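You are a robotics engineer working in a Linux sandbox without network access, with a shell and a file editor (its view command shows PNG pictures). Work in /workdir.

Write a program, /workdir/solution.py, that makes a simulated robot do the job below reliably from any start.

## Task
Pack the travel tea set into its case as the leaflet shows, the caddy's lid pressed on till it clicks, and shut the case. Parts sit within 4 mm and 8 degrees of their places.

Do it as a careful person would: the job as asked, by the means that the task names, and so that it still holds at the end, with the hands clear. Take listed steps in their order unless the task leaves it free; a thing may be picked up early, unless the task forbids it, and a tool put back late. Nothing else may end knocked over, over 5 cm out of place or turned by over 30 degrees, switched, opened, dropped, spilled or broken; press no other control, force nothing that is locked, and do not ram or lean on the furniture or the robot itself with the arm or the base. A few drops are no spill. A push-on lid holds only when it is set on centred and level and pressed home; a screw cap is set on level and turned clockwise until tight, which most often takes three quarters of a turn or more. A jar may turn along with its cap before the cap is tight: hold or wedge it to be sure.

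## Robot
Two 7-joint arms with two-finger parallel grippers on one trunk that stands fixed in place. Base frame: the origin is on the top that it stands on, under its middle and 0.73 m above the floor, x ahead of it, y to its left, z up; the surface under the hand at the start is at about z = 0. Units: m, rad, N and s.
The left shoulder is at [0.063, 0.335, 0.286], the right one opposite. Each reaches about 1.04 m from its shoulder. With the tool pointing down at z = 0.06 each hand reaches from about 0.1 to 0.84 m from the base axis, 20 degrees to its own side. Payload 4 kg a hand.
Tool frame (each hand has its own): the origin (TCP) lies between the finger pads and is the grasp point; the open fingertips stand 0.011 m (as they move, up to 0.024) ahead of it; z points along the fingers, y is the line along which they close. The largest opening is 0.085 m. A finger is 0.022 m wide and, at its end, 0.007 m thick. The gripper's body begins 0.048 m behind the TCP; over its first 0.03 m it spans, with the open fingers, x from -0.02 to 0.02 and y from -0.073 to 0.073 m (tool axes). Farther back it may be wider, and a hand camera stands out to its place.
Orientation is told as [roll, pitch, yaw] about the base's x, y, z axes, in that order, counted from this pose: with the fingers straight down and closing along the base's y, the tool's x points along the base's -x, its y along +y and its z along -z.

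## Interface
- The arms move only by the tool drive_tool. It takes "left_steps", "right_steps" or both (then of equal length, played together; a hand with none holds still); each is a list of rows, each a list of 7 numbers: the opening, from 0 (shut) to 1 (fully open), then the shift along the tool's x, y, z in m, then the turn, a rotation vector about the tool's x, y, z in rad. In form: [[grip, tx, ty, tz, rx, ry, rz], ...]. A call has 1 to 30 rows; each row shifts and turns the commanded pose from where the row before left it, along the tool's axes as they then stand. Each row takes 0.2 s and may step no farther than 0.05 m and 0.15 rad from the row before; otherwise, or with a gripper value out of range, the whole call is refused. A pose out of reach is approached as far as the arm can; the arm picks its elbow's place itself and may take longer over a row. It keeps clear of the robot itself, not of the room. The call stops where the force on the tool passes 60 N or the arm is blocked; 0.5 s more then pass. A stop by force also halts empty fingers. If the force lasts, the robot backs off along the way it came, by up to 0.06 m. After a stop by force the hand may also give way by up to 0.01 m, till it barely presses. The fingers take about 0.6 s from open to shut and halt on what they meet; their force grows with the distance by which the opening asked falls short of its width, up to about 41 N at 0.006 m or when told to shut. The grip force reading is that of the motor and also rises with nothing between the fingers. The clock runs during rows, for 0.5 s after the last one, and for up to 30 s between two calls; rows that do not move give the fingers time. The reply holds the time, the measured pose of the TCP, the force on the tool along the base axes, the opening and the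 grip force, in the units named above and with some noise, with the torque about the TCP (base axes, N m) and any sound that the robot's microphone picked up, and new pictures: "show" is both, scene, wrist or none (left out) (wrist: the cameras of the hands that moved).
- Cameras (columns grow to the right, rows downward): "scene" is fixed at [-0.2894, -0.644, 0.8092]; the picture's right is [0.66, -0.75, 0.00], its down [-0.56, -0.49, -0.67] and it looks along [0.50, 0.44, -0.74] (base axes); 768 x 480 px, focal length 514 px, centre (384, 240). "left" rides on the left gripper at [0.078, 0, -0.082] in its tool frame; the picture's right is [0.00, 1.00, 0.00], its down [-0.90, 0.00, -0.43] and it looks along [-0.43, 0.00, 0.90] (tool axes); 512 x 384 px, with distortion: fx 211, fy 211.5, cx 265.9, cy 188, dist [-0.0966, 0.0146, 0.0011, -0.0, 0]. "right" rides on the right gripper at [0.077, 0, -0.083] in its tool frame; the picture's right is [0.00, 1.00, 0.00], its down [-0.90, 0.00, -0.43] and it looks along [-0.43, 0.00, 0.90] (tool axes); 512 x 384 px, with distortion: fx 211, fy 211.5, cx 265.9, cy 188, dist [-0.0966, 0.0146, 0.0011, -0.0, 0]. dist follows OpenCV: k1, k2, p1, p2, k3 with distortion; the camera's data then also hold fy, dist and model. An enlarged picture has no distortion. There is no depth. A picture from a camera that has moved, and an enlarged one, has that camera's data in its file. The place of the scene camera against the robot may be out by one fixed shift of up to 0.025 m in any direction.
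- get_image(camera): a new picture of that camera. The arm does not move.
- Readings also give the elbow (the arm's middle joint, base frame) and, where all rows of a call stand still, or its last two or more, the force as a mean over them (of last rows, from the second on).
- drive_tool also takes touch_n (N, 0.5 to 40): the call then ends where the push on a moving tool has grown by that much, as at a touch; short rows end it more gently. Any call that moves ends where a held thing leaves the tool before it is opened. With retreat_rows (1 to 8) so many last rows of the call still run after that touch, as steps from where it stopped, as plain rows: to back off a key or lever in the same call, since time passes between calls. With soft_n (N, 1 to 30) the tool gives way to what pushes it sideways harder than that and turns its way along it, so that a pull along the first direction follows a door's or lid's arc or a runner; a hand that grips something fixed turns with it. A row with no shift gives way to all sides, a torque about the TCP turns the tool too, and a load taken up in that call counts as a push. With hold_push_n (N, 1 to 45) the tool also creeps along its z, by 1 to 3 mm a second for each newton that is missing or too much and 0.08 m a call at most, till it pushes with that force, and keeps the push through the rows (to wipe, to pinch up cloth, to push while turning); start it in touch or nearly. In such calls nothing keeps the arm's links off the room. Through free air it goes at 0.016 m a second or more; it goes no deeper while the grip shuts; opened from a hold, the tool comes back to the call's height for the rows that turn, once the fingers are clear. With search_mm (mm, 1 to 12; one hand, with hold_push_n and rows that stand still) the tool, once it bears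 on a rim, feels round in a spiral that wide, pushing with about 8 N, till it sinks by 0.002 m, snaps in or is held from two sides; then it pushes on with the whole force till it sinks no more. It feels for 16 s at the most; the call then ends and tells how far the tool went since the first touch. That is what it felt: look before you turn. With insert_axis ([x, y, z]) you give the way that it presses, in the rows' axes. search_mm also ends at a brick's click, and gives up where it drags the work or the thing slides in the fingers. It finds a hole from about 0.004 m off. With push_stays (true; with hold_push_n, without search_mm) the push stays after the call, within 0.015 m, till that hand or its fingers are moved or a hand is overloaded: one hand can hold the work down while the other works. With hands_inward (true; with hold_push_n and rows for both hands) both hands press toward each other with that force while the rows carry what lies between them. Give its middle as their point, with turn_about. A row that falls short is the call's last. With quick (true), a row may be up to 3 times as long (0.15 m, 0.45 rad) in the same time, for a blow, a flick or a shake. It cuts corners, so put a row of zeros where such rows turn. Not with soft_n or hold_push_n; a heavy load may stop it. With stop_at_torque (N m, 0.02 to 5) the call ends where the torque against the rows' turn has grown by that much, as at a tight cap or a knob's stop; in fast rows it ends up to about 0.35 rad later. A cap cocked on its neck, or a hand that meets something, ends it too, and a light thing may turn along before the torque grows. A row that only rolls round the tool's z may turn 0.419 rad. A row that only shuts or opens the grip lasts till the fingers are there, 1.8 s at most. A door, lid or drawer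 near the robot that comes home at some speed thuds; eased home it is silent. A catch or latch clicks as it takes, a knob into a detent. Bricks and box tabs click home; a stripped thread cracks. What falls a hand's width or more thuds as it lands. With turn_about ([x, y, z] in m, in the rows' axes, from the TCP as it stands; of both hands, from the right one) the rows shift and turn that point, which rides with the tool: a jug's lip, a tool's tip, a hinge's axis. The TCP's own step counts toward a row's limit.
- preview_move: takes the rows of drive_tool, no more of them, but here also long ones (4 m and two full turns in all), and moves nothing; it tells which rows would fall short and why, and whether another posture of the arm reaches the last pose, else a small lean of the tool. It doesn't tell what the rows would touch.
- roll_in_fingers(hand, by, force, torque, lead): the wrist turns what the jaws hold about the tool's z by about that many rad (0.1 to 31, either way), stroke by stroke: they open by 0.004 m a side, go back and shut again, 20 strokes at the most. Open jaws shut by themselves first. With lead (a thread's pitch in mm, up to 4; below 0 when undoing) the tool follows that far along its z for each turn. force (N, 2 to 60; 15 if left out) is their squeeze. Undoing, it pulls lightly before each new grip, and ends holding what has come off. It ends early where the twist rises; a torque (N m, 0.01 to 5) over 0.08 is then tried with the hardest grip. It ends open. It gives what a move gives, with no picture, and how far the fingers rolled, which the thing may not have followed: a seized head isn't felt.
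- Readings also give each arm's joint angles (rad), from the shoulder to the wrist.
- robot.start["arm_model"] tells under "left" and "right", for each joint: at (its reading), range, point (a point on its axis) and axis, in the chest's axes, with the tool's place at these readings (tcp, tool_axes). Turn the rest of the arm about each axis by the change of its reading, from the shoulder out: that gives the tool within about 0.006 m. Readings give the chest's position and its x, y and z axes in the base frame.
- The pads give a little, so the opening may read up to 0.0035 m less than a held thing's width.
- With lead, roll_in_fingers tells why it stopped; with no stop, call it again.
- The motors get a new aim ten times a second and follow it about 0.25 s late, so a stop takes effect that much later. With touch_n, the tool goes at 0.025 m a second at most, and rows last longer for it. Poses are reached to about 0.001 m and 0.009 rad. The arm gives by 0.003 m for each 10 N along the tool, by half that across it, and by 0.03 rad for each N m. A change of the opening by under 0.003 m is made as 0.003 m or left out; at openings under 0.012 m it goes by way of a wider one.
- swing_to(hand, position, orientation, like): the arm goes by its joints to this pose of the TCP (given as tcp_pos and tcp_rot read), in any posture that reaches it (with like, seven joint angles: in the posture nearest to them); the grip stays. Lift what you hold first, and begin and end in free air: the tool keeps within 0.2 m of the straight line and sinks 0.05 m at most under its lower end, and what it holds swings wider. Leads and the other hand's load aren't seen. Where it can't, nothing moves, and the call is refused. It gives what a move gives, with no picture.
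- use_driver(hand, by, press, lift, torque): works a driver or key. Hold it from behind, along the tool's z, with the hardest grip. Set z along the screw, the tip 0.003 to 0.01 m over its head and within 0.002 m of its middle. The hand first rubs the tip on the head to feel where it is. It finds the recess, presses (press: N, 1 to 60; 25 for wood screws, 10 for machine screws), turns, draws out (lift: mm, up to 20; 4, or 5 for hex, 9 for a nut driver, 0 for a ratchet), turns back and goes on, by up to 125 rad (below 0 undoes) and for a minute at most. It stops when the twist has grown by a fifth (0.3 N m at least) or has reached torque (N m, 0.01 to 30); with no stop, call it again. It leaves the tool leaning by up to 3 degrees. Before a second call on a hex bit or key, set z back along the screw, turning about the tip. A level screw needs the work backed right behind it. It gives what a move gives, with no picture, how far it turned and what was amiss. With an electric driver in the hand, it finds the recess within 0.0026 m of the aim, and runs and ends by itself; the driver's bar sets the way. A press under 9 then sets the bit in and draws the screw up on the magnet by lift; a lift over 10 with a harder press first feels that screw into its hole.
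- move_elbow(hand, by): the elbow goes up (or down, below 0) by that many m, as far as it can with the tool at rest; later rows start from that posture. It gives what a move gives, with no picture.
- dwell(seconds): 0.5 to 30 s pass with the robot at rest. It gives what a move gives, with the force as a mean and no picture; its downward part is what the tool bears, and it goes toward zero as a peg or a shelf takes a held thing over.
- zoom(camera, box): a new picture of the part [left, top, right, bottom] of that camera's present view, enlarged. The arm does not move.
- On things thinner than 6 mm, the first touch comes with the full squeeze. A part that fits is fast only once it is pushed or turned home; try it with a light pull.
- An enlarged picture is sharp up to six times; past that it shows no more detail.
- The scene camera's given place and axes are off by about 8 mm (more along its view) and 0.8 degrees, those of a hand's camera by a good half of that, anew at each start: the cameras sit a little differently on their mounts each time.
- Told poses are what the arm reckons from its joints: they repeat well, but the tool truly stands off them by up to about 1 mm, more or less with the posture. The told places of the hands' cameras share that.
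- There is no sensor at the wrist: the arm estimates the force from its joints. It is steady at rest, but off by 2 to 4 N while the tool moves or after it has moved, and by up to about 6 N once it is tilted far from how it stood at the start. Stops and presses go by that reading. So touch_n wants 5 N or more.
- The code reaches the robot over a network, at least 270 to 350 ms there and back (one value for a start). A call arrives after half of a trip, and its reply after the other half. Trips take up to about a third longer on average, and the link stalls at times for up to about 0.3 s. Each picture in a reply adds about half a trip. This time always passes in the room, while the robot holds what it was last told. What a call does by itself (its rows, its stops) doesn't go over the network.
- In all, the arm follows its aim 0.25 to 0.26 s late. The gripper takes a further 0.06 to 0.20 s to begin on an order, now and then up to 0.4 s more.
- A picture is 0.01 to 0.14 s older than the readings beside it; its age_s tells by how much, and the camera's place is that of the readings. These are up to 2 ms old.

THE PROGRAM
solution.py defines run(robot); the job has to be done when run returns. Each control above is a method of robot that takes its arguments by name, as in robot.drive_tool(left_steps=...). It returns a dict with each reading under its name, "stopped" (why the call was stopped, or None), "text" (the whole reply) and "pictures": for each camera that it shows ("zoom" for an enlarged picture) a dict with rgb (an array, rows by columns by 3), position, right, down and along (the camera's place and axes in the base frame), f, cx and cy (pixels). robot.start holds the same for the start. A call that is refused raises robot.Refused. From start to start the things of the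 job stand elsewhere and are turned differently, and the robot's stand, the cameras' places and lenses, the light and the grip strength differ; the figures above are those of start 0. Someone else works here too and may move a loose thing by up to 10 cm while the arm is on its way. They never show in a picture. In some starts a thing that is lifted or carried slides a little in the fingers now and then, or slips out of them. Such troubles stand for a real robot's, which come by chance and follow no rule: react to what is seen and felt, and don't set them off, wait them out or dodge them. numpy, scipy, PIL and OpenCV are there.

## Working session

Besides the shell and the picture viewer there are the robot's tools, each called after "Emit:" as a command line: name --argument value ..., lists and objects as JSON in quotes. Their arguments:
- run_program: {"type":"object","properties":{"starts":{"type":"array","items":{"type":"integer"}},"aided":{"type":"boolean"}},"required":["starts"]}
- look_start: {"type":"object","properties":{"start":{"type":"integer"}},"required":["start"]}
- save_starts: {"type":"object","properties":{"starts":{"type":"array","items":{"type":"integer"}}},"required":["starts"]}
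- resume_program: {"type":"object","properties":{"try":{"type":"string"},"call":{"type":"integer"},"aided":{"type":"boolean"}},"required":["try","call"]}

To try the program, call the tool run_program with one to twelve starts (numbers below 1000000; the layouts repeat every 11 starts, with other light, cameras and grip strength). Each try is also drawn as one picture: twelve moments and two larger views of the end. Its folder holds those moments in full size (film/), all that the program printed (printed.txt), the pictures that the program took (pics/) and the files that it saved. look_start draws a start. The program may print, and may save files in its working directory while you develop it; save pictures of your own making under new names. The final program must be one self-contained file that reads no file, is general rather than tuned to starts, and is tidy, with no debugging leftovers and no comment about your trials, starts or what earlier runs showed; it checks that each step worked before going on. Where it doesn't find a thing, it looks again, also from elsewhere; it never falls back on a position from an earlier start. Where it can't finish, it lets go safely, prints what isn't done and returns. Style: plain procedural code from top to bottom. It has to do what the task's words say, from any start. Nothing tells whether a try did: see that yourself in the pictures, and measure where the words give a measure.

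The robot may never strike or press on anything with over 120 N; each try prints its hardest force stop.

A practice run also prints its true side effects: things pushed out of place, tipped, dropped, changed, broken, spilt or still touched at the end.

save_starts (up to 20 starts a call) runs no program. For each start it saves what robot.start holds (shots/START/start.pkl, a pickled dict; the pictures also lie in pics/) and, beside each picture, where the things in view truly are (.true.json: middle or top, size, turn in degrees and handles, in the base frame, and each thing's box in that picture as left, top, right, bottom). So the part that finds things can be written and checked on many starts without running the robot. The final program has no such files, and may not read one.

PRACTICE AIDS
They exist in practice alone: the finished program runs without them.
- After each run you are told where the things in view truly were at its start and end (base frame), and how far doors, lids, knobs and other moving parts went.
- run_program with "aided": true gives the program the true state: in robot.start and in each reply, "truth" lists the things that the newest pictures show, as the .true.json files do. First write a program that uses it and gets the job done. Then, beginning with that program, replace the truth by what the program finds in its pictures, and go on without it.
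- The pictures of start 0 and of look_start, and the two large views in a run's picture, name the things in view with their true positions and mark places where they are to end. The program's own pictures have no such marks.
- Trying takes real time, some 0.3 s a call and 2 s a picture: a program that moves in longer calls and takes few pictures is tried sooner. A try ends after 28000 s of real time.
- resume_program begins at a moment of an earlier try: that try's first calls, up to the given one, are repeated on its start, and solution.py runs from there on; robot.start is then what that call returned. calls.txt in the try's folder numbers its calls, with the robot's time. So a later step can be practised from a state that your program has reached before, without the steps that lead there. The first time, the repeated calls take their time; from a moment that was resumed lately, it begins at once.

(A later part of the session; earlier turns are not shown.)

```bash
cd /workdir/dev; wc -l src/*.py; cat src/10_basics.py src/20_room.py
```

```text
  153 src/10_basics.py
  184 src/20_room.py
  213 src/30_plan.py
  188 src/40_shapes.py
  131 src/50_vision.py
  168 src/55_detect.py
  197 src/60_robot.py
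  230 src/70_survey.py
  336 src/80_pack.py
  133 src/85_shut.py
 1933 total
"""Packs the travel tea set into its case as the leaflet shows, and shuts the case.

Lengths are in mm and angles in rad; a pose is a 4 x 4 matrix. A part's origin is the middle of
its foot, with the spout toward -x. The case's origin is the middle of its floor, with the hinge
toward +y. Things are found by fitting their edges to pictures from the hand cameras.
"""
from functools import lru_cache
from itertools import product

import cv2
import numpy as np
from numpy.lib.stride_tricks import sliding_window_view
from numpy.linalg import inv, norm
from scipy.ndimage import gaussian_filter1d, minimum_filter1d
from scipy.sparse import csr_matrix
from scipy.sparse.csgraph import dijkstra
from scipy.spatial.transform import Rotation

X, Y, Z = np.eye(3)
FINGERS_DOWN = np.diag([-1., 1., -1., 1.])
SIDE = {'left': 1, 'right': -1}
FULL_OPENING = 85.
BOARD_TOP = 8.
LID_OPEN, LID_ON_CATCH = np.radians([108, 2.5])
LID_TOP = 82.
LEAFLET_LEAN = np.radians(27)
WALL_AT_LEAST = 630.
PATIENCE = 36

# Per part: the width that the fingers meet; how many turns leave it the same (0: any); the ways to
# hold it, best first (height, how far the fingertips reach past that, shift along x, roll about x);
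# the blocks that hold it, the gripped one first (half length, half width, bottom, top, corner
# radius, shift along x).
KINDS = {
    'pot': dict(width=58., same=1, holds=[(27, 7, 0, 0)],
                blocks=[(29, 29, 0, 47, 29), (11, 4, 9, 43, 3, 36), (11, 6, 21, 47, 3, -36)]),
    'infuser': dict(width=41., same=0, holds=[(31, 6, 0, 0)], blocks=[(21, 21, 0, 32, 21)]),
    'pot lid': dict(width=14., same=0, holds=[(20, 5.5, 0, 0)],
                    blocks=[(7, 7, 11, 24.5, 7), (21.5, 21.5, 0, 9, 21.5), (13, 13, 0, 12, 13)]),
    'pitcher': dict(width=50., same=1, holds=[(48, 12, 0, 0), (34, 9, 0, 0)],
                    blocks=[(25, 25, 0, 62, 25), (5, 3, 50, 62, 3, -25)]),
    'caddy': dict(width=44., same=0, holds=[(38, 11, 0, 0)], blocks=[(22, 22, 0, 44, 22), (19.3, 19.3, 0, 56, 19.3)]),
    'caddy lid': dict(width=44.4, same=0, holds=[(12, 8, 0, 0), (14, 6, 0, 0)], blocks=[(22.2, 22.2, 0, 16, 22.2)]),
    'cup': dict(width=50., same=0, holds=[(31, 9, 0, 0), (31, 6, 0, 0)], blocks=[(25, 25, 0, 32, 25)]),
    'scoop': dict(width=26., same=2, blocks=[(46, 13, 0, 15, 0)],
                  holds=[(13, 5, along, roll) for roll in (0, -0.2, 0.2) for along in (0, -25, 25)]),
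}

# The foam's round pockets (x, y, radius) and the scoop's slot (x, y, half length, half width).
POCKETS = [(-72.3, 26.4, 29.9), (25.9, 28.5, 25.9), (94., 28.5, 22.9), (-90.3, -41.7, 21.5), (-14.2, -41.7, 21.5)]
SLOT = (72.9, -41.7, 46.9, 13.9)
FOAM_TOP = 26.

# The leaflet's steps: the part, its seat in the case, the height of the rim that it passes on
# its way there, and the earlier step whose part it sits in or on.
STEPS = [
    ('pot', (*POCKETS[0][:2], 8.), FOAM_TOP, None),
    ('infuser', (*POCKETS[0][:2], 24.5), 55., 0),
    ('pot lid', (*POCKETS[0][:2], 50.), 56.5, 1),
    ('pitcher', (*POCKETS[1][:2], 8.), FOAM_TOP, None),
    ('caddy', (*POCKETS[2][:2], 8.), FOAM_TOP, None),
    ('caddy lid', (*POCKETS[2][:2], 52.), 64., 4),
    ('cup', (*POCKETS[3][:2], 8.), FOAM_TOP, None),
    ('cup', (*POCKETS[4][:2], 8.), FOAM_TOP, None),
    ('cup', (*POCKETS[3][:2], 17.3), 40., 6),
    ('cup', (*POCKETS[4][:2], 17.3), 40., 7),
    ('scoop', (*SLOT[:2], 20.), FOAM_TOP, None),
]

# Parts with sharp edges and little play: the half length of the rim that has to fit, and whether it
# goes over its counterpart (1) or into it (-1).
SNUG = {'caddy lid': (20., 1), 'scoop': (46., -1)}

# What the program knows and holds at present; run() fills it.
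state = {}


# ---------------------------------------------------------------- poses

def pose(at=(0, 0, 0), turn=(0, 0, 0)):
    """Poses from shifts and rotation vectors, each one or many."""
    at, turn = np.broadcast_arrays(np.asarray(at, float), np.asarray(turn, float))
    T = np.zeros(at.shape[:-1] + (4, 4))
    T[..., :3, :3] = Rotation.from_rotvec(turn.reshape(-1, 3).copy()).as_matrix().reshape(at.shape + (3,))
    T[..., :3, 3], T[..., 3, 3] = at, 1
    return T


def about(axis, angle):
    return pose(turn=np.multiply.outer(angle, axis))


def shift(axis, length):
    return pose(np.multiply.outer(length, axis))


def origin(T):
    return T[..., :3, 3]


def turn_of(T):
    return Rotation.from_matrix(T[..., :3, :3].reshape(-1, 3, 3)).as_rotvec().reshape(T.shape[:-2] + (3,))


def turned(T, vectors):
    return vectors @ np.swapaxes(T[..., :3, :3], -1, -2)


def placed(T, points):
    return turned(T, points) + T[..., None, :3, 3]


def dot(a, b):
    return (a * b).sum(-1)


def unit(v):
    return v / (norm(v, axis=-1, keepdims=True) + 1e-12)


def tilt_of(T):
    return np.arccos(np.clip(np.abs(T[..., 2, 2]), 0, 1))


def yaw_of(T):
    return np.arctan2(T[..., 1, 0] - T[..., 0, 1], T[..., 0, 0] + T[..., 1, 1])


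def levelled(T):
    """The pose set flat on the table."""
    return pose(origin(T) * [1, 1, 0], yaw_of(T) * Z)


def apart(A, B):
    """The distance and the angle between two poses."""
    return norm(origin(A) - origin(B), axis=-1), norm(turn_of(inv(A) @ B), axis=-1)


def every(*values):
    """All combinations of the values, as one flat array for each."""
    return [grid.ravel() for grid in np.meshgrid(*values, indexing='ij')]


def between(poses, step=4., angle=0.03):
    """Closely spaced poses on straight lines through the given ones."""
    path = [poses[0]]
    for A, B in zip(poses[:-1], poses[1:]):
        distance, swing = apart(A, B)
        share = np.linspace(0, 1, int(max(distance / step, swing / angle)) + 2)[1:]
        path.extend(shift(origin(B) - origin(A), share) @ A @ about(turn_of(inv(A) @ B), share))


# ---------------------------------------------------------------- the arms and what stands in their way

def other_hand(hand):
    return 'left' if hand == 'right' else 'right'


def shoulder(hand):
    return np.array([60., 330. * SIDE[hand], 286.])


def posture(hand, T):
    """Joint angles, elbow, wrist and slack to the nearest limit (below 0: out of reach), elbow up."""
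    upper, fore = 420., 315.
    wrist = origin(T) - 309.5 * T[..., :3, 2]
    arm = wrist - shoulder(hand)
    reach = norm(arm, axis=-1)
    span = np.clip(reach, 110, upper + fore - 1)
    heading = np.arctan2(arm[..., 1], arm[..., 0])
    rise = np.arcsin(arm[..., 2] / reach) + np.arccos((upper ** 2 + span ** 2 - fore ** 2) / (2 * upper * span))
    out = unit(arm * [1, 1, 0])
    elbow = shoulder(hand) + upper * (np.cos(rise)[..., None] * out + np.sin(rise)[..., None] * Z)
    forearm, across, fingers = unit(wrist - elbow), np.cross(Z, out), T[..., :3, 2]
    hinge = unit(np.cross(forearm, fingers))
    roll = np.arctan2(dot(np.cross(across, hinge), forearm), dot(across, hinge))
    bend = np.arccos(np.clip(dot(forearm, fingers), -1, 1))
    spin = np.arctan2(dot(np.cross(-hinge, T[..., :3, 1]), fingers), dot(-hinge, T[..., :3, 1]))
    fold = np.arccos((span ** 2 - upper ** 2 - fore ** 2) / (2 * upper * fore))
    side = SIDE[hand]
    joints = np.stack([-side * heading, np.pi / 2 - rise, 0 * rise, fold, side * roll, bend, side * spin], -1)
    slack = np.min([(reach - 252) / 100, (718 - reach) / 100, 2.6 - np.abs(heading), 2.5 - np.abs(roll),
                    2 * (bend - 0.25), 2 * (1.97 - bend), 2.85 - np.abs(spin)], axis=0)
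    return joints, elbow, wrist, slack


def high_pose(hand, heading, radius=380.):
    """Fingers down, above everything on the table, with the camera away from the shoulder."""
    foot = pose(shoulder(hand) * [1, 1, 0]) @ about(Z, heading)
    return foot @ pose((radius, 0, 380), np.pi * Z) @ FINGERS_DOWN


def rest_pose(hand):
    return high_pose(hand, SIDE[hand] * 1.0)


def fingertip(opening):
    """How far the fingertips stand ahead of the tool's origin."""
    return np.sqrt(57.5 ** 2 - (opening / 2 - 5.5) ** 2) - 33


def gripper_balls(opening):
    """The gripper with its cameras and wrist as balls (x, y, z, radius) in the tool's frame."""
    tip, half = fingertip(opening), opening / 2
    finger = [(x, half + 3.5, tip - back, 3.5) for x in (-7.5, 0, 7.5) for back in (3.5, 11, 19, 27, 35)]
    finger += [(0, half + 7.5, tip - back, 7) for back in (14, 24, 34)]
    finger += [(x, half + 6, tip - 47, 7.5) for x in (-12, 0, 12)]
    finger += [(0, half + 16, tip - 51, 15), (0, 29 + 0.66 * half, -56, 17),
               (0, 47 + 0.26 * half, -78, 19), (0, 23, -67, 20), (0, 23, -88, 20), (59, 28, -152, 24)]
    middle = [(0, 0, -67, 20), (-37, 0, -98, 18), (-37, 0, -110, 18), (76, 0, -96, 19), (87, 0, -103, 20),
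              (55, 0, -115, 20), (59, 0, -152, 24), (0, 0, -265, 50), (0, 0, -310, 58)]
    middle += [(0, 0, -back, 40) for back in (118, 150, 185, 220)]
    return np.vstack([finger, np.array(finger) * [1, -1, 1, 1], middle])


def part_balls(kind, T):
    """Points all over a part that stands at T, as balls of no size."""
    points = []
    for length, width, bottom, top, corner, *ahead in KINDS[kind]['blocks']:
        x, y, z = every(*[np.linspace(a, b, int((b - a) / 16) + 2)
                          for a, b in ((-length, length), (-width, width), (bottom, top))])
        flat = np.c_[x, y]
        core = np.clip(flat, [corner - length, corner - width], [length - corner, width - corner])
        flat = core + unit(flat - core) * np.minimum(norm(flat - core, axis=1, keepdims=True), corner)
        outside = (np.abs(x) == length) | (np.abs(y) == width) | (z == bottom)
        points.append(np.c_[flat + [sum(ahead), 0], z][outside])
    points = placed(T, np.vstack(points))
    return np.c_[points, np.zeros(len(points))]


def arm_balls(hand, T, balls):
    """Middles and radii, in the base frame, of the tool's balls and of more along the arm."""
    _, elbow, wrist, _ = posture(hand, T)
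    links = [wrist + share * (elbow - wrist) for share in (0.25, 0.5, 0.75)]
    links += [elbow + share * (shoulder(hand) - elbow) for share in (0, 0.2, 0.4)]
    middles = np.concatenate([placed(T, balls[:, :3]), np.stack(links, -2)], -2)
    return middles, np.r_[balls[:, 3], 55, 55, 55, 70, 60, 55]


def block(T, length, width, bottom, top, corner=0, ahead=0):
    """An upright box in the frame T, with rounded corners: a cylinder where they meet."""
    middle = T @ pose((ahead, 0, (bottom + top) / 2))
    half = np.array([length, width, (top - bottom) / 2])
    return inv(middle), half, corner, origin(middle), np.abs(middle[:3, :3]) @ half


def gap(points, solid):
    """The distance of points from a block, below 0 inside it."""
    to_block, half, corner = solid[:3]
    x, y, z = (np.abs(placed(to_block, points)) - half + [corner, corner, 0]).T
    flat = np.hypot(np.maximum(x, 0), np.maximum(y, 0)) + np.minimum(np.maximum(x, y), 0) - corner
    return np.hypot(np.maximum(flat, 0), np.maximum(z, 0)) + np.minimum(np.maximum(flat, z), 0)


def clearance(middles, radii, solids, enough=30.):
    """The least gap between the solids and the balls along the last axis, counted up to enough."""
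    points = middles.reshape(-1, 3)
    radii = np.broadcast_to(radii, middles.shape[:-1]).ravel()
    least = np.full(len(points), enough)
    low = points[:, 2] - radii - enough
    for solid in solids:
        middle, extent = solid[3:]
        near = np.flatnonzero(low < middle[2] + extent[2])
        for axis in (1, 0):
            near = near[np.abs(points[near, axis] - middle[axis]) < extent[axis] + radii[near] + enough]
        least[near] = np.minimum(least[near], gap(points[near], solid) - radii[near])
    return least.reshape(middles.shape[:-1]).min(-1)


def room(hand, T, balls, solids):
    """The clearance of the whole arm with its tool at T, and the slack of its joints."""
    slack = np.asarray(posture(hand, T)[3])
    gaps, near = np.full(slack.shape, -1.), slack > -0.3
    if near.any():
        gaps[near] = clearance(*arm_balls(hand, T[near], balls), solids)
    return gaps, slack


def lid_frame(case, angle):
    """The frame in which the lid, opened by that angle, has the coordinates of the shut lid."""
    return case @ pose((0, 78, 30)) @ about(X, -angle) @ pose((0, -78, -30))


def part_solids(kind, T):
    return [block(T, *sizes) for sizes in KINDS[kind]['blocks']]


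def lid_solids(case):
    lid = lid_frame(case, state['lid'])
    return [block(lid, 130, 77, 30, LID_TOP + 2), block(lid @ shift(Y, -85), 16, 8.5, 36, 40)]


def case_solids():
    case = state['case']
    return ([block(case, 130, 77, 0, FOAM_TOP)]
            + [block(case @ shift(Y, y), 130, 2.5, 0, 30) for y in (-74.5, 74.5)]
            + [block(case, 2.5, 77, 0, 30, 0, x) for x in (-127.5, 127.5)])


def stand_solids():
    """The camera pole with its foot, and the columns of both arms."""
    solids = [block(pose(), 85, 50, 0, 130, 45, -30), block(about(Y, -0.2), 35, 35, 0, 1200, 35)]
    for hand in SIDE:
        foot = pose(shoulder(hand) * [1, 1, 0])
        solids += [block(foot, 53, 53, 0, 150, 53), block(foot, 66, 66, 150, 340, 66)]
    return solids


def wall_solid():
    """The wall, which stands close behind the leaflet's prop and behind the case."""
    distance = WALL_AT_LEAST if state['leaflet'] is None else state['leaflet'][0, 3] + 222
    if state['case'] is not None:
        distance = max(distance, placed(state['case'], np.transpose(every((-130, 130), (-77, 77), [0])))[:, 0].max() + 60)
    return block(pose((distance + 150, 0, 0)), 150, 2000, -50, 2000)


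def scenery(but=None):
    """All that stands on and by the table; but is a part, 'case', 'lid' or 'leaflet' to leave out."""
    solids = stand_solids() + [wall_solid()]
    if state['leaflet'] is not None and but != 'leaflet':
        solids += [block(state['leaflet'] @ about(X, -LEAFLET_LEAN) @ shift(Y, 30), 212, 32, 0, 300),
                   block(state['leaflet'] @ shift(Y, 155), 212, 40, 0, 200)]
    if state['case'] is not None:
        solids += ([] if but == 'case' else case_solids()) + ([] if but == 'lid' else lid_solids(state['case']))
    return solids + [solid for part in state['parts'] if part is not but
                     for solid in part_solids(part['kind'], part['pose'])]


def solids_for(hand, but=None):
    """All that the hand must not touch: the scenery, the table and the other arm at rest."""
    other = other_hand(hand)
    middles, radii = arm_balls(other, rest_pose(other), np.array([(0, 0, -90, 105), (0, 0, -260, 70)]))
    arm = [block(pose(middle), r + 15, r + 15, -r - 15, r + 15, r) for middle, r in zip(middles, radii)]
    return scenery(but) + arm + [block(pose(), 2000, 2000, -50, 3)]
```

```bash
cd /workdir/dev; cat src/30_plan.py src/40_shapes.py
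```

```text
# ---------------------------------------------------------------- planning

def strain(gaps, slack, least):
    """The cost of standing this near to things and to the joints' limits; endless if too near."""
    cost = (np.maximum(22 - gaps, 0) / 10) ** 2 + 8 * np.maximum(0.5 - slack, 0) ** 2
    return np.where((gaps >= least) & (slack > 0), cost, np.inf)


def passable(hand, path, balls, solids, least):
    gaps, slack = room(hand, path, balls, solids)
    jumps = np.abs(np.diff(posture(hand, path)[0], axis=0)).max(axis=1)
    return (gaps >= least) & (slack > min(slack[0], slack[-1], 0) - 0.05) & np.r_[True, jumps < 0.5]


def lattice(hand, A, B, twist):
    """Poses on an arc round the shoulder from A to B, with copies moved sideways and upward."""
    centre = shoulder(hand) * [1, 1, 0]
    a, b = [complex(*(origin(T) - centre)[:2]) for T in (A, B)]
    count = int(max(apart(A, B)[0] / 28, abs(twist) / 0.16, apart(A, B)[1] / 0.16)) + 3
    share = np.linspace(0, 1, count)
    headings = np.angle([a, b])
    spot = np.interp(share, [0, 1], np.abs([a, b])) * np.exp(1j * np.interp(share, [0, 1], headings))
    arc = about(Z, twist * share) @ about(turn_of(about(Z, -twist) @ B @ inv(A)), share) @ A
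    arc[:, :3, 3] = centre + np.c_[spot.real, spot.imag, np.interp(share, [0, 1], [A[2, 3], B[2, 3]])]
    way = (b - a) * 1j if abs(b - a) > 30 else a
    sideways, up = every(np.arange(-6, 7) * 30., np.arange(12) * 28.)
    moves = pose(np.outer(sideways, unit(np.array([way.real, way.imag, 0]))) + np.outer(up, Z))
    return (moves @ arc[:, None]).reshape(count, 13, 12, 4, 4)


def cheapest_way(nodes, joints, cost, first, last):
    """The cheapest chain of neighbouring lattice nodes from the first to the last, or None."""
    number = np.arange(cost.size).reshape(cost.shape)
    starts, ends = [], []
    for step in zip(*every((0, 1), (-1, 0, 1), (-1, 0, 1))):
        source = tuple(slice(max(-s, 0), n - max(s, 0)) for s, n in zip(step, cost.shape))
        target = tuple(slice(max(s, 0), n - max(-s, 0)) for s, n in zip(step, cost.shape))
        starts.append(number[source].ravel())
        ends.append(number[target].ravel())
    i, j, cost = np.concatenate(starts), np.concatenate(ends), cost.ravel()
    open_ = np.isfinite(cost[i] + cost[j]) & (np.abs(joints[i] - joints[j]).max(axis=1) < 0.8)
    i, j = i[open_], j[open_]
    weight = (norm(origin(nodes[i]) - origin(nodes[j]), axis=1) + 5) * (cost[i] + cost[j])
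    total, before = dijkstra(csr_matrix((weight, (i, j)), (cost.size,) * 2), indices=first, return_predecessors=True)
    if not np.isfinite(total[last]):
        return None
    chain = [last]
    while chain[-1] != first:
        chain.append(before[chain[-1]])
    return chain[::-1]


def direct_route(hand, A, B, balls, solids):
    """A free path from A to B that keeps low and away from things, or None."""
    ends = room(hand, np.array([A, B]), balls, solids)[0].min()
    line = between([A, B])
    if apart(A, B)[0] < 200 and passable(hand, line, balls, solids, min(ends - 1, 15)).all():
        return line
    change = posture(hand, B)[0] - posture(hand, A)[0]
    expected = -SIDE[hand] * (change[0] + change[6] + 0.4 * change[4])
    twists = yaw_of(B @ inv(A)) + 2 * np.pi * np.arange(-1, 2)
    for twist in sorted(twists[np.abs(twists - expected) < 4], key=lambda t: abs(t - expected)):
        grid = lattice(hand, A, B, twist)
        nodes = grid.reshape(-1, 4, 4)
        joints = posture(hand, nodes)[0]
        cost = 1 + strain(*room(hand, nodes, balls, solids), 4) + nodes[:, 2, 3] / 150
        first, last = np.ravel_multi_index(([0, len(grid) - 1], [6, 6], [0, 0]), grid.shape[:3])
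        cost[[first, last]] = 1
        for _ in range(8):
            chain = cheapest_way(nodes, joints, cost.reshape(grid.shape[:3]), first, last)
            if chain is None:
                break
            path = between(nodes[chain])
            free = passable(hand, path, balls, solids, min(ends - 1, 4))
            if free.all():
                return path
            nearest = np.argmin(norm(origin(nodes[chain]) - origin(path[np.argmin(free)]), axis=1))
            cost[chain[int(np.clip(nearest, 1, len(chain) - 2))]] = np.inf
    return None


def route(hand, A, B, balls, solids):
    path = direct_route(hand, A, B, balls, solids)
    if path is None:
        stop = high_pose(hand, np.angle(complex(*((origin(A) + origin(B)) / 2 - shoulder(hand))[:2])))
        legs = [direct_route(hand, A, stop, balls, solids), direct_route(hand, stop, B, balls, solids)]
        if all(leg is not None for leg in legs) and room(hand, stop, balls, solids)[0] > 10:
            return np.concatenate(legs)
    return path


@lru_cache
def holds(kind):
    """Tool poses in a part's frame, one column for each side of the part, and the cost of each."""
    shape = KINDS[kind]
    sides = np.radians([0, 180] if kind == 'scoop' else np.arange(0, 360, 15))
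    rank, lean, side = every(range(len(shape['holds'])), np.radians(np.arange(-72, 73, 8)), sides)
    height, bite, along, roll = np.array(shape['holds'], float)[rank].T
    touch = np.c_[-5 * np.clip(lean / 0.5, -1, 1), 0 * lean, fingertip(shape['width']) - bite]
    tools = (pose(np.c_[along, 0 * along, height]) @ about(X, roll) @ about(Z, side) @ about(Y, lean)
             @ FINGERS_DOWN @ pose(-touch))
    cost = 5 * lean ** 2 + 1.5 * np.abs(lean) + 0.1 * np.abs(along) + 20 * np.abs(roll) + 1.2 * (rank > 0)
    cost += 3 * np.abs(np.sin(side)) * (shape['same'] == 1)
    own = part_solids(kind, pose())
    for opening, solids in ((wide_opening(kind), own), (shape['width'], own[1:])):
        balls = gripper_balls(opening)
        cost[clearance(placed(tools, balls[:, :3]), balls[:, 3], solids) < 1.5] = np.inf
    return tools.reshape(-1, len(sides), 4, 4), cost.reshape(-1, len(sides))


def wide_opening(kind):
    return KINDS[kind]['width'] + 16


def loose_opening(kind):
    return KINDS[kind]['width'] + 8


def backed_off(T, length=70.):
    return T @ shift(Z, -length)


def lifted(T):
    """Where a part that is gripped at T is taken first: up, and back from under any overhang."""
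    return pose(-70 * T[..., :3, 2] * [1, 1, 0] + 35 * Z) @ T


def pick_cost(hand, part, tools):
    """The cost of reaching each tool pose with open fingers, gripping the part and lifting it."""
    kind = part['kind']
    wide, shut = gripper_balls(wide_opening(kind)), gripper_balls(KINDS[kind]['width'])
    others, cost = solids_for(hand, part), 0
    for T, balls, least in ((tools, wide, 2.5), (tools, shut, 2.5), (backed_off(tools, 35), wide, 2.5),
                            (backed_off(tools), wide, 6), (lifted(tools), shut, 6)):
        cost = cost + strain(*room(hand, T, balls, others), least) / 3
    return cost


def seat_cost(hand, part, tools, depth):
    """The cost of lowering the part by depth to each tool pose, and how far above it to let go."""
    loose, solids = gripper_balls(loose_opening(part['kind'])), solids_for(hand, part)
    tips, drop = loose[loose[:, 2] > loose[0, 2] - 16], np.full(tools.shape[:-2], 11.)
    for height in np.arange(10., -1, -1):
        free = clearance(placed(shift(Z, height) @ tools, tips[:, :3]), tips[:, 3], solids, 2.) >= 1.3
        drop = np.where(free & (drop == height + 1), height, drop)
    end, cost = shift(Z, drop) @ tools, np.where(drop < min(11, depth - 2), 0.5 * drop, np.inf)
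    for T, least in ((end, 1.3), (shift(Z, depth / 2 + 8) @ tools, 2), (shift(Z, depth + 16) @ tools, 5),
                     (backed_off(end, 30), 2), (backed_off(end), 5)):
        cost = cost + strain(*room(hand, T, loose, solids), least) / 3
    return cost, drop


def same_turns(kind):
    count = KINDS[kind]['same'] or 24
    return about(Z, 2 * np.pi * np.arange(count) / count)


def best_holds(part, seat, depth):
    """(cost, hand, hold) for each way to take the part that also lets it reach the seat, best first."""
    tools, own_cost = holds(part['kind'])
    sides, found = tools.shape[1], []
    for hand in SIDE:
        total = own_cost + pick_cost(hand, part, part['pose'] @ tools) + 0.7 * (hand != state['hand'])
        if seat is not None:
            there = seat_cost(hand, part, seat @ tools, depth)[0]
            spins = [posture(hand, T @ tools)[0][..., 6] for T in (part['pose'], seat)]
            total = total + np.min([np.roll(there, k, 1) + 0.2 * np.abs(np.roll(spins[1], k, 1) - spins[0])
                                    for k in range(0, sides, sides // len(same_turns(part['kind'])))], axis=0)
        found += [(total[index], hand, tools[index]) for index in zip(*np.nonzero(np.isfinite(total)))]
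    return sorted(found, key=lambda way: way[0])


def tab_pinch(case, angle, lean, skew, camera_side):
    """The tool pinching the lid's tab by its side edges; it leans to the front and is skewed sideways."""
    spot = origin(lid_frame(pose(), angle) @ pose((0, -91, 38)))
    return (case @ pose(spot) @ about(X, lean) @ about(Y, skew) @ about(Z, camera_side * np.pi / 2) @ FINGERS_DOWN
            @ pose((3.5 * camera_side, 0, 7.5 - fingertip(32))))


def lid_swings():
    """(cost, hand, tool poses, last lid angle) for each way to lead the lid down by its tab, best first."""
    case, found = state['case'], []
    angles = np.linspace(state['lid'], np.radians(3), 22)
    leans = np.radians(np.arange(-60, 76, 5))
    pinched, wide = gripper_balls(32), gripper_balls(44)
    for hand, skew, camera_side in product(SIDE, np.radians([0, 5, -5, 10, -10]), (1, -1)):
        solids = solids_for(hand, 'lid')
        tools = np.array([tab_pinch(case, angle, leans, skew, camera_side) for angle in angles])
        cost = strain(*room(hand, tools, wide, solids), 5)
        for k, angle in enumerate(angles):
            shell = [block(lid_frame(case, angle), 130, 77, 30, LID_TOP + 2)]
            cost[k, np.minimum(*[room(hand, tools[k], b, shell)[0] for b in (pinched, wide)]) < 1.2] = np.inf
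        cost[0] += strain(*room(hand, backed_off(tools[0]), wide, solids + lid_solids(case)), 6)
        joints = posture(hand, tools)[0]
        change = leans[:, None] - leans
        totals, came_from = [cost[0]], []
        for k in range(1, len(angles)):
            pivot = np.abs(change + angles[k] - angles[k - 1]) * (12 if angles[k] > 1.3 else 2)
            smooth = (np.abs(change) < 0.2) & (np.abs(joints[k][:, None] - joints[k - 1]).max(-1) < 0.8)
            step = np.where(smooth, totals[-1] + pivot, np.inf)
            if not np.isfinite(step.min(1) + cost[k]).any():
                break
            totals.append(step.min(1) + cost[k])
            came_from.append(step.argmin(1))
        chain = [int(np.argmin(totals[-1]))]
        for sources in came_from[::-1]:
            chain.insert(0, sources[chain[0]])
        last = angles[len(chain) - 1]
        if last < 0.8:
            found.append((totals[-1].min() + 300 * last + 60 * abs(skew), hand, tools[np.arange(len(chain)), chain], last))
    return sorted(found, key=lambda way: way[0])


# ---------------------------------------------------------------- how the things look

# A cue is the way in which the colour changes (red, green, blue) on going outward over an edge.
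ANY, LIGHTER, DARKER = (0, 0, 0), (0.4, 0.4, 0.2), (-0.2, -0.4, -0.4)
LESS_RED, LESS_YELLOW, DULLER = (-1, 1, 0), (-0.3, -0.3, 0.6), (-0.5, -0.5, 0.2)

# Colours as ranges of log(red / green) and log(green / blue), counted from those of the grey table.
COLOURS = {
    'grey': ((-0.07, 0.07), (-0.12, 0.12)), 'glass': ((-0.07, 0.16), (-0.08, 0.32)),
    'red': ((0.17, 0.7), (0, 0.27)), 'brown': ((0.14, 0.55), (0.05, 0.5)), 'green': ((-1.2, -0.12), (0, 0.6)),
    'gold': ((0.1, 0.45), (0.68, 1.6)), 'yellow': ((0.1, 0.3), (0.52, 0.85)), 'blue': ((-0.4, -0.07), (-0.8, -0.17)),
    'wood': ((0.15, 0.32), (0.27, 0.58)),
}

# Where in the case the rim of an empty pocket looks like a part's outline.
LOOKALIKES = [('pot', (*POCKETS[0][:2], 0)), ('scoop', (*SLOT[:2], 11))] + [('pot lid', (x, y, 17)) for x, y, _ in POCKETS[2:]]

# An edge shows as an outline (one of its faces is turned to the camera), as a crease (both are), or
# inside a vessel, through its mouth.
OUTLINE, CREASE, INSIDE = 1, 2, 3


def edge(points, along, outward, face, other_face, cue, shows):
    """Samples of an edge, each with seven rows of three numbers."""
    return np.stack(np.broadcast_arrays(points, along, outward, face, other_face, cue, [shows] * 3), 1).astype(float)


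def moved(T, edges):
    edges = edges.copy()
    edges[:, :5] = turned(T, edges[:, :5])
    edges[:, 0] += origin(T)
    return edges


def circle(count=48, phase=0.):
    angles = 2 * np.pi * (np.arange(count) + phase) / count
    return np.c_[np.cos(angles), np.sin(angles), 0 * angles]


def ring(radius, height, cue, wall=Z, shows=CREASE, count=48):
    """A circular edge between a level face and a wall that faces this way at the ring's +x side."""
    out = circle(count)
    return edge(radius * out + height * Z, np.cross(Z, out), out, Z, wall[0] * out + wall[2] * Z, cue, shows)


def outline(profile, cue, count=48):
    """The silhouette of a body of revolution, from its (radius, height) corners, foot first."""
    profile, out = np.array(profile, float), circle(count)
    slopes = unit(np.vstack([(1, 0), np.diff(profile, axis=0), (-1, 0)]))
    edges = []
    for k, (radius, height) in enumerate(profile):
        faces = [dz * out - dr * Z for dr, dz in slopes[k:k + 2]]
        edges.append(edge(radius * out + height * Z, np.cross(Z, out), out, *faces, cue, OUTLINE))
    for a, b, (dr, dz) in zip(profile, profile[1:], slopes[1:]):
        faces = [dz * circle(count, phase) - dr * Z for phase in (-0.5, 0.5)]
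        pieces = int(norm(b - a) / 3 + 0.5)
        for radius, height in a + np.outer((np.arange(pieces) + 0.5) / max(pieces, 1), b - a):
            edges.append(edge(radius * out + height * Z, dr * out + dz * Z, out, *faces, cue, OUTLINE))
    return np.vstack(edges)


def tube(line, cue):
    """The silhouette of a bent tube through (x, z, radius) points."""
    edges = []
    for (x0, z0, r0), (x1, z1, r1) in zip(line, line[1:]):
        piece = outline([(r0, 0), (r1, np.hypot(x1 - x0, z1 - z0))], cue, 24)[48:]
        edges.append(moved(pose((x0, 0, z0), Y * np.arctan2(x1 - x0, z1 - z0)), piece))
    return np.vstack(edges)


def line(a, b, outward, cue, faces=(Z, Z), shows=CREASE, step=4.):
    a, b = np.array(a, float), np.array(b, float)
    count = int(norm(b - a) / step) + 1
    points = a + np.outer((np.arange(count) + 0.5) / count, b - a)
    return edge(points, unit(b - a), outward, *faces, cue, shows)


def polygon(corners, height, cue, step=4.):
    """The edges of a flat figure whose corners run counterclockwise."""
    corners = np.c_[corners, np.full(len(corners), height)]
    return np.vstack([line(a, b, unit(np.cross(b - a, Z)), cue, step=step)
                      for a, b in zip(corners, np.roll(corners, -1, 0))])


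def rectangle(x, y, length, width):
    return [(x - length, y - width), (x + length, y - width), (x + length, y + width), (x - length, y + width)]


def prism(section, length, cue, step, shows=OUTLINE):
    """The edges of a bar along x, from the counterclockwise (y, z) corners of its section."""
    corners = np.c_[np.zeros(len(section)), section]
    faces = unit(np.cross(np.roll(corners, -1, 0) - corners, X))
    edges = []
    for a, b, face, before in zip(corners, np.roll(corners, -1, 0), faces, np.roll(faces, 1, 0)):
        edges.append(line(a - length * X, a + length * X, face + before, cue, (face, before), shows, step))
        edges += [line(a + length * end, b + length * end, face + end, cue, (face, end), shows, step / 2)
                  for end in (X, -X)]
    return np.vstack(edges)


def spouted_ring(radius, height, spout):
    """A ring of the pitcher's rim, drawn out to its spout."""
    edges, off = ring(radius, height, ANY, count=96), np.abs(np.arange(96) - 48)
    edges[:, 0] += spout * np.maximum(1 - off / 9, 0)[:, None] ** 1.5 * circle(96)
    edges[:, 1] = unit(np.roll(edges[:, 0], -1, 0) - np.roll(edges[:, 0], 1, 0))
    return edges[(off % 2 == 1) | (off < 9) & (off > 0)]


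def spots(colour, radius, height, count=12):
    return [(colour, point) for point in radius * circle(count) + height * Z]


def case_look():
    """The rims of the foam's pockets and the case's walls, with marks on the foam and in the open lid."""
    edges = [moved(pose((x, y, 0)), ring(radius, FOAM_TOP, LIGHTER)) for x, y, radius in POCKETS]
    edges = [edges[0][3:-2], *edges[1:], polygon(rectangle(*SLOT), FOAM_TOP, LIGHTER, 3)]
    for out, reach, span in ((X, 125, 62 * Y), (-X, 125, 62 * Y), (-Y, 72, 115 * X), (Y, 72, 115 * X)):
        lines = [(0.2, FOAM_TOP, DULLER, (Z, -out), CREASE), (0, 30, LESS_YELLOW, (Z, -out), OUTLINE)]
        if out[1] < 1:
            lines += [(4.5, 30, LIGHTER, (Z, out), OUTLINE), (4.7, 0, LIGHTER, (-Z, out), OUTLINE)]
        for farther, height, *rest in lines:
            middle = (reach + farther) * out + height * Z
            edges.append(line(middle - span, middle + span, out, *rest, 5))
    marks = [('yellow', (x, y, FOAM_TOP)) for x, y in ((-52, -60), (-52, -35), (-112, -8), (-30, -8), (18, -18),
                                                       (18, -62), (62, -12), (110, -12), (70, -64))]
    marks += [('blue', point) for point in placed(lid_frame(pose(), LID_OPEN), np.transpose(every((-90, 0, 90), (-50, 0), [60])))]
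    return np.vstack(edges), marks, []


def leaflet_look():
    """The leaflet's lower edge and the three pictures of the shut case above it."""
    face = about(X, np.pi / 2 - LEAFLET_LEAN)
    figures = [rectangle(121.5, 51, 51.5, 32), [(-93, 29), (-1, 11), (12, 50), (12, 73), (-78, 91), (-93, 53)],
               [(-197, 37), (-134, 26), (-125, 54), (-125, 66), (-188, 78), (-197, 53)]]
    edges = [polygon(figure, 0, LIGHTER, 8) for figure in figures] + [line(-200 * X, 200 * X, -Y, DARKER, step=12)]
    marks = [('blue', (x, y, 0)) for x in (-175, -145, -65, -20, 90, 150) for y in (48, 62)]
    marks += [('grey', (x, y, 0)) for x in (-108, 28, 56, 188) for y in (25, 50, 75)]
    return moved(face, np.vstack(edges)), [(colour, face[:3, :3] @ point) for colour, point in marks], []


@lru_cache
def look_of(kind):
    """A thing's edges, points on it with their colours, and discs (radius, height) that hide its own edges, mouth first."""
    discs = []
    if kind == 'pot':
        handle = [(x, z, 3.6) for x, z in ((28, 38.5), (38, 39), (43.2, 34.3), (43.2, 18.7), (37.6, 12.6))]
        edges = [outline([(20, 0), (26.8, 8.2), (28.9, 16), (29, 28.5), (26, 40.6), (22, 47)], ANY),
                 ring(18.4, 47, LIGHTER), ring(22, 47, ANY, X + Z), tube(handle, ANY),
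                 tube([(-29.6, 26.2, 6.3), (-35.8, 31, 5.3), (-43.4, 44.8, 3.4)], ANY)]
        marks, discs = spots('red', 23, 44), [(28, 30), (25, 40), (21, 46.5)]
    elif kind == 'infuser':
        edges = [ring(21, 32, ANY), ring(16.25, 32, ANY), ring(14, 1.9, ANY, shows=INSIDE, count=32),
                 outline([(15, 0), (17.85, 4.3), (17.85, 30)], ANY)]
        marks, discs = spots('grey', 18.5, 32) + spots('grey', 8, 32, 4), [(16, 32), (20.5, 30.5)]
    elif kind == 'pot lid':
        edges = [outline([(21.4, 7), (21.45, 9.5)], ANY),
                 outline([(4.5, 15), (6.9, 17.3), (6.9, 22.2), (4, 24.5)], ANY, 16)]
        marks = spots('red', 16, 11) + spots('red', 7, 14, 4)
    elif kind == 'pitcher':
        body = outline([(22, 0), (25, 3), (25, 52)], ANY)
        edges = [spouted_ring(25.4, 62, 4.6), spouted_ring(22.9, 62, 4.2), body[body[:, 0, 2] < 52]]
        marks = spots('glass', 14, 45)
    elif kind == 'caddy':
        edges = [outline([(21, 0), (21.95, 1.5), (21.95, 44)], ANY), ring(21.95, 44, ANY, X),
                 ring(17.45, 56, LIGHTER), ring(19.05, 56, ANY)]
        marks, discs = spots('green', 15, 50, 8) + spots('green', 15, 25, 8), [(19, 55.9), (19, 50)]
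    elif kind == 'caddy lid':
        edges = [outline([(22, 0), (22, 14.2), (20.8, 16)], ANY), ring(21.5, 14.8, ANY, X)]
        marks = spots('gold', 17, 16) + spots('gold', 8, 16, 4)
    elif kind == 'cup':
        edges = [outline([(16.5, 4.7), (25, 32)], ANY), ring(23.8, 32, DARKER, count=64),
                 ring(15.55, 9.3, ANY, shows=INSIDE, count=24)]
        marks, discs = spots('grey', 19, 32) + spots('grey', 8, 32, 4), [(22, 31.9)]
    elif kind == 'scoop':
        half = [(7, 0), (12.9, 6.5), (12.9, 15), (10.1, 15), (10.1, 7.2), (5.4, 3.3)]
        section = half + [(-y, z) for y, z in half[::-1]]
        edges = [prism(section, 45.8, ANY, 5), prism(section, 45.8, ANY, 12, CREASE)]
        marks = [('brown', (x, y, 11)) for x in np.arange(-40, 41, 16) for y in (-8, 8)]
    elif kind == 'lid':
        corners = circle(12, 0.5)[:, :2]
        shell = prism(6 * corners + np.sign(corners) * [71.1, 124.1], 26, ANY, 10)
        edges = [moved(pose(56 * Z, np.pi / 2 * Y), shell), prism(rectangle(-85, 38, 8.5, 2), 15.7, LESS_RED, 6)]
        marks = [('blue', (x, y, LID_TOP)) for x in (-100, 0, 100) for y in (-50, 50)]
    else:
        return case_look() if kind == 'case' else leaflet_look()
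    return np.vstack(edges), marks, discs
```

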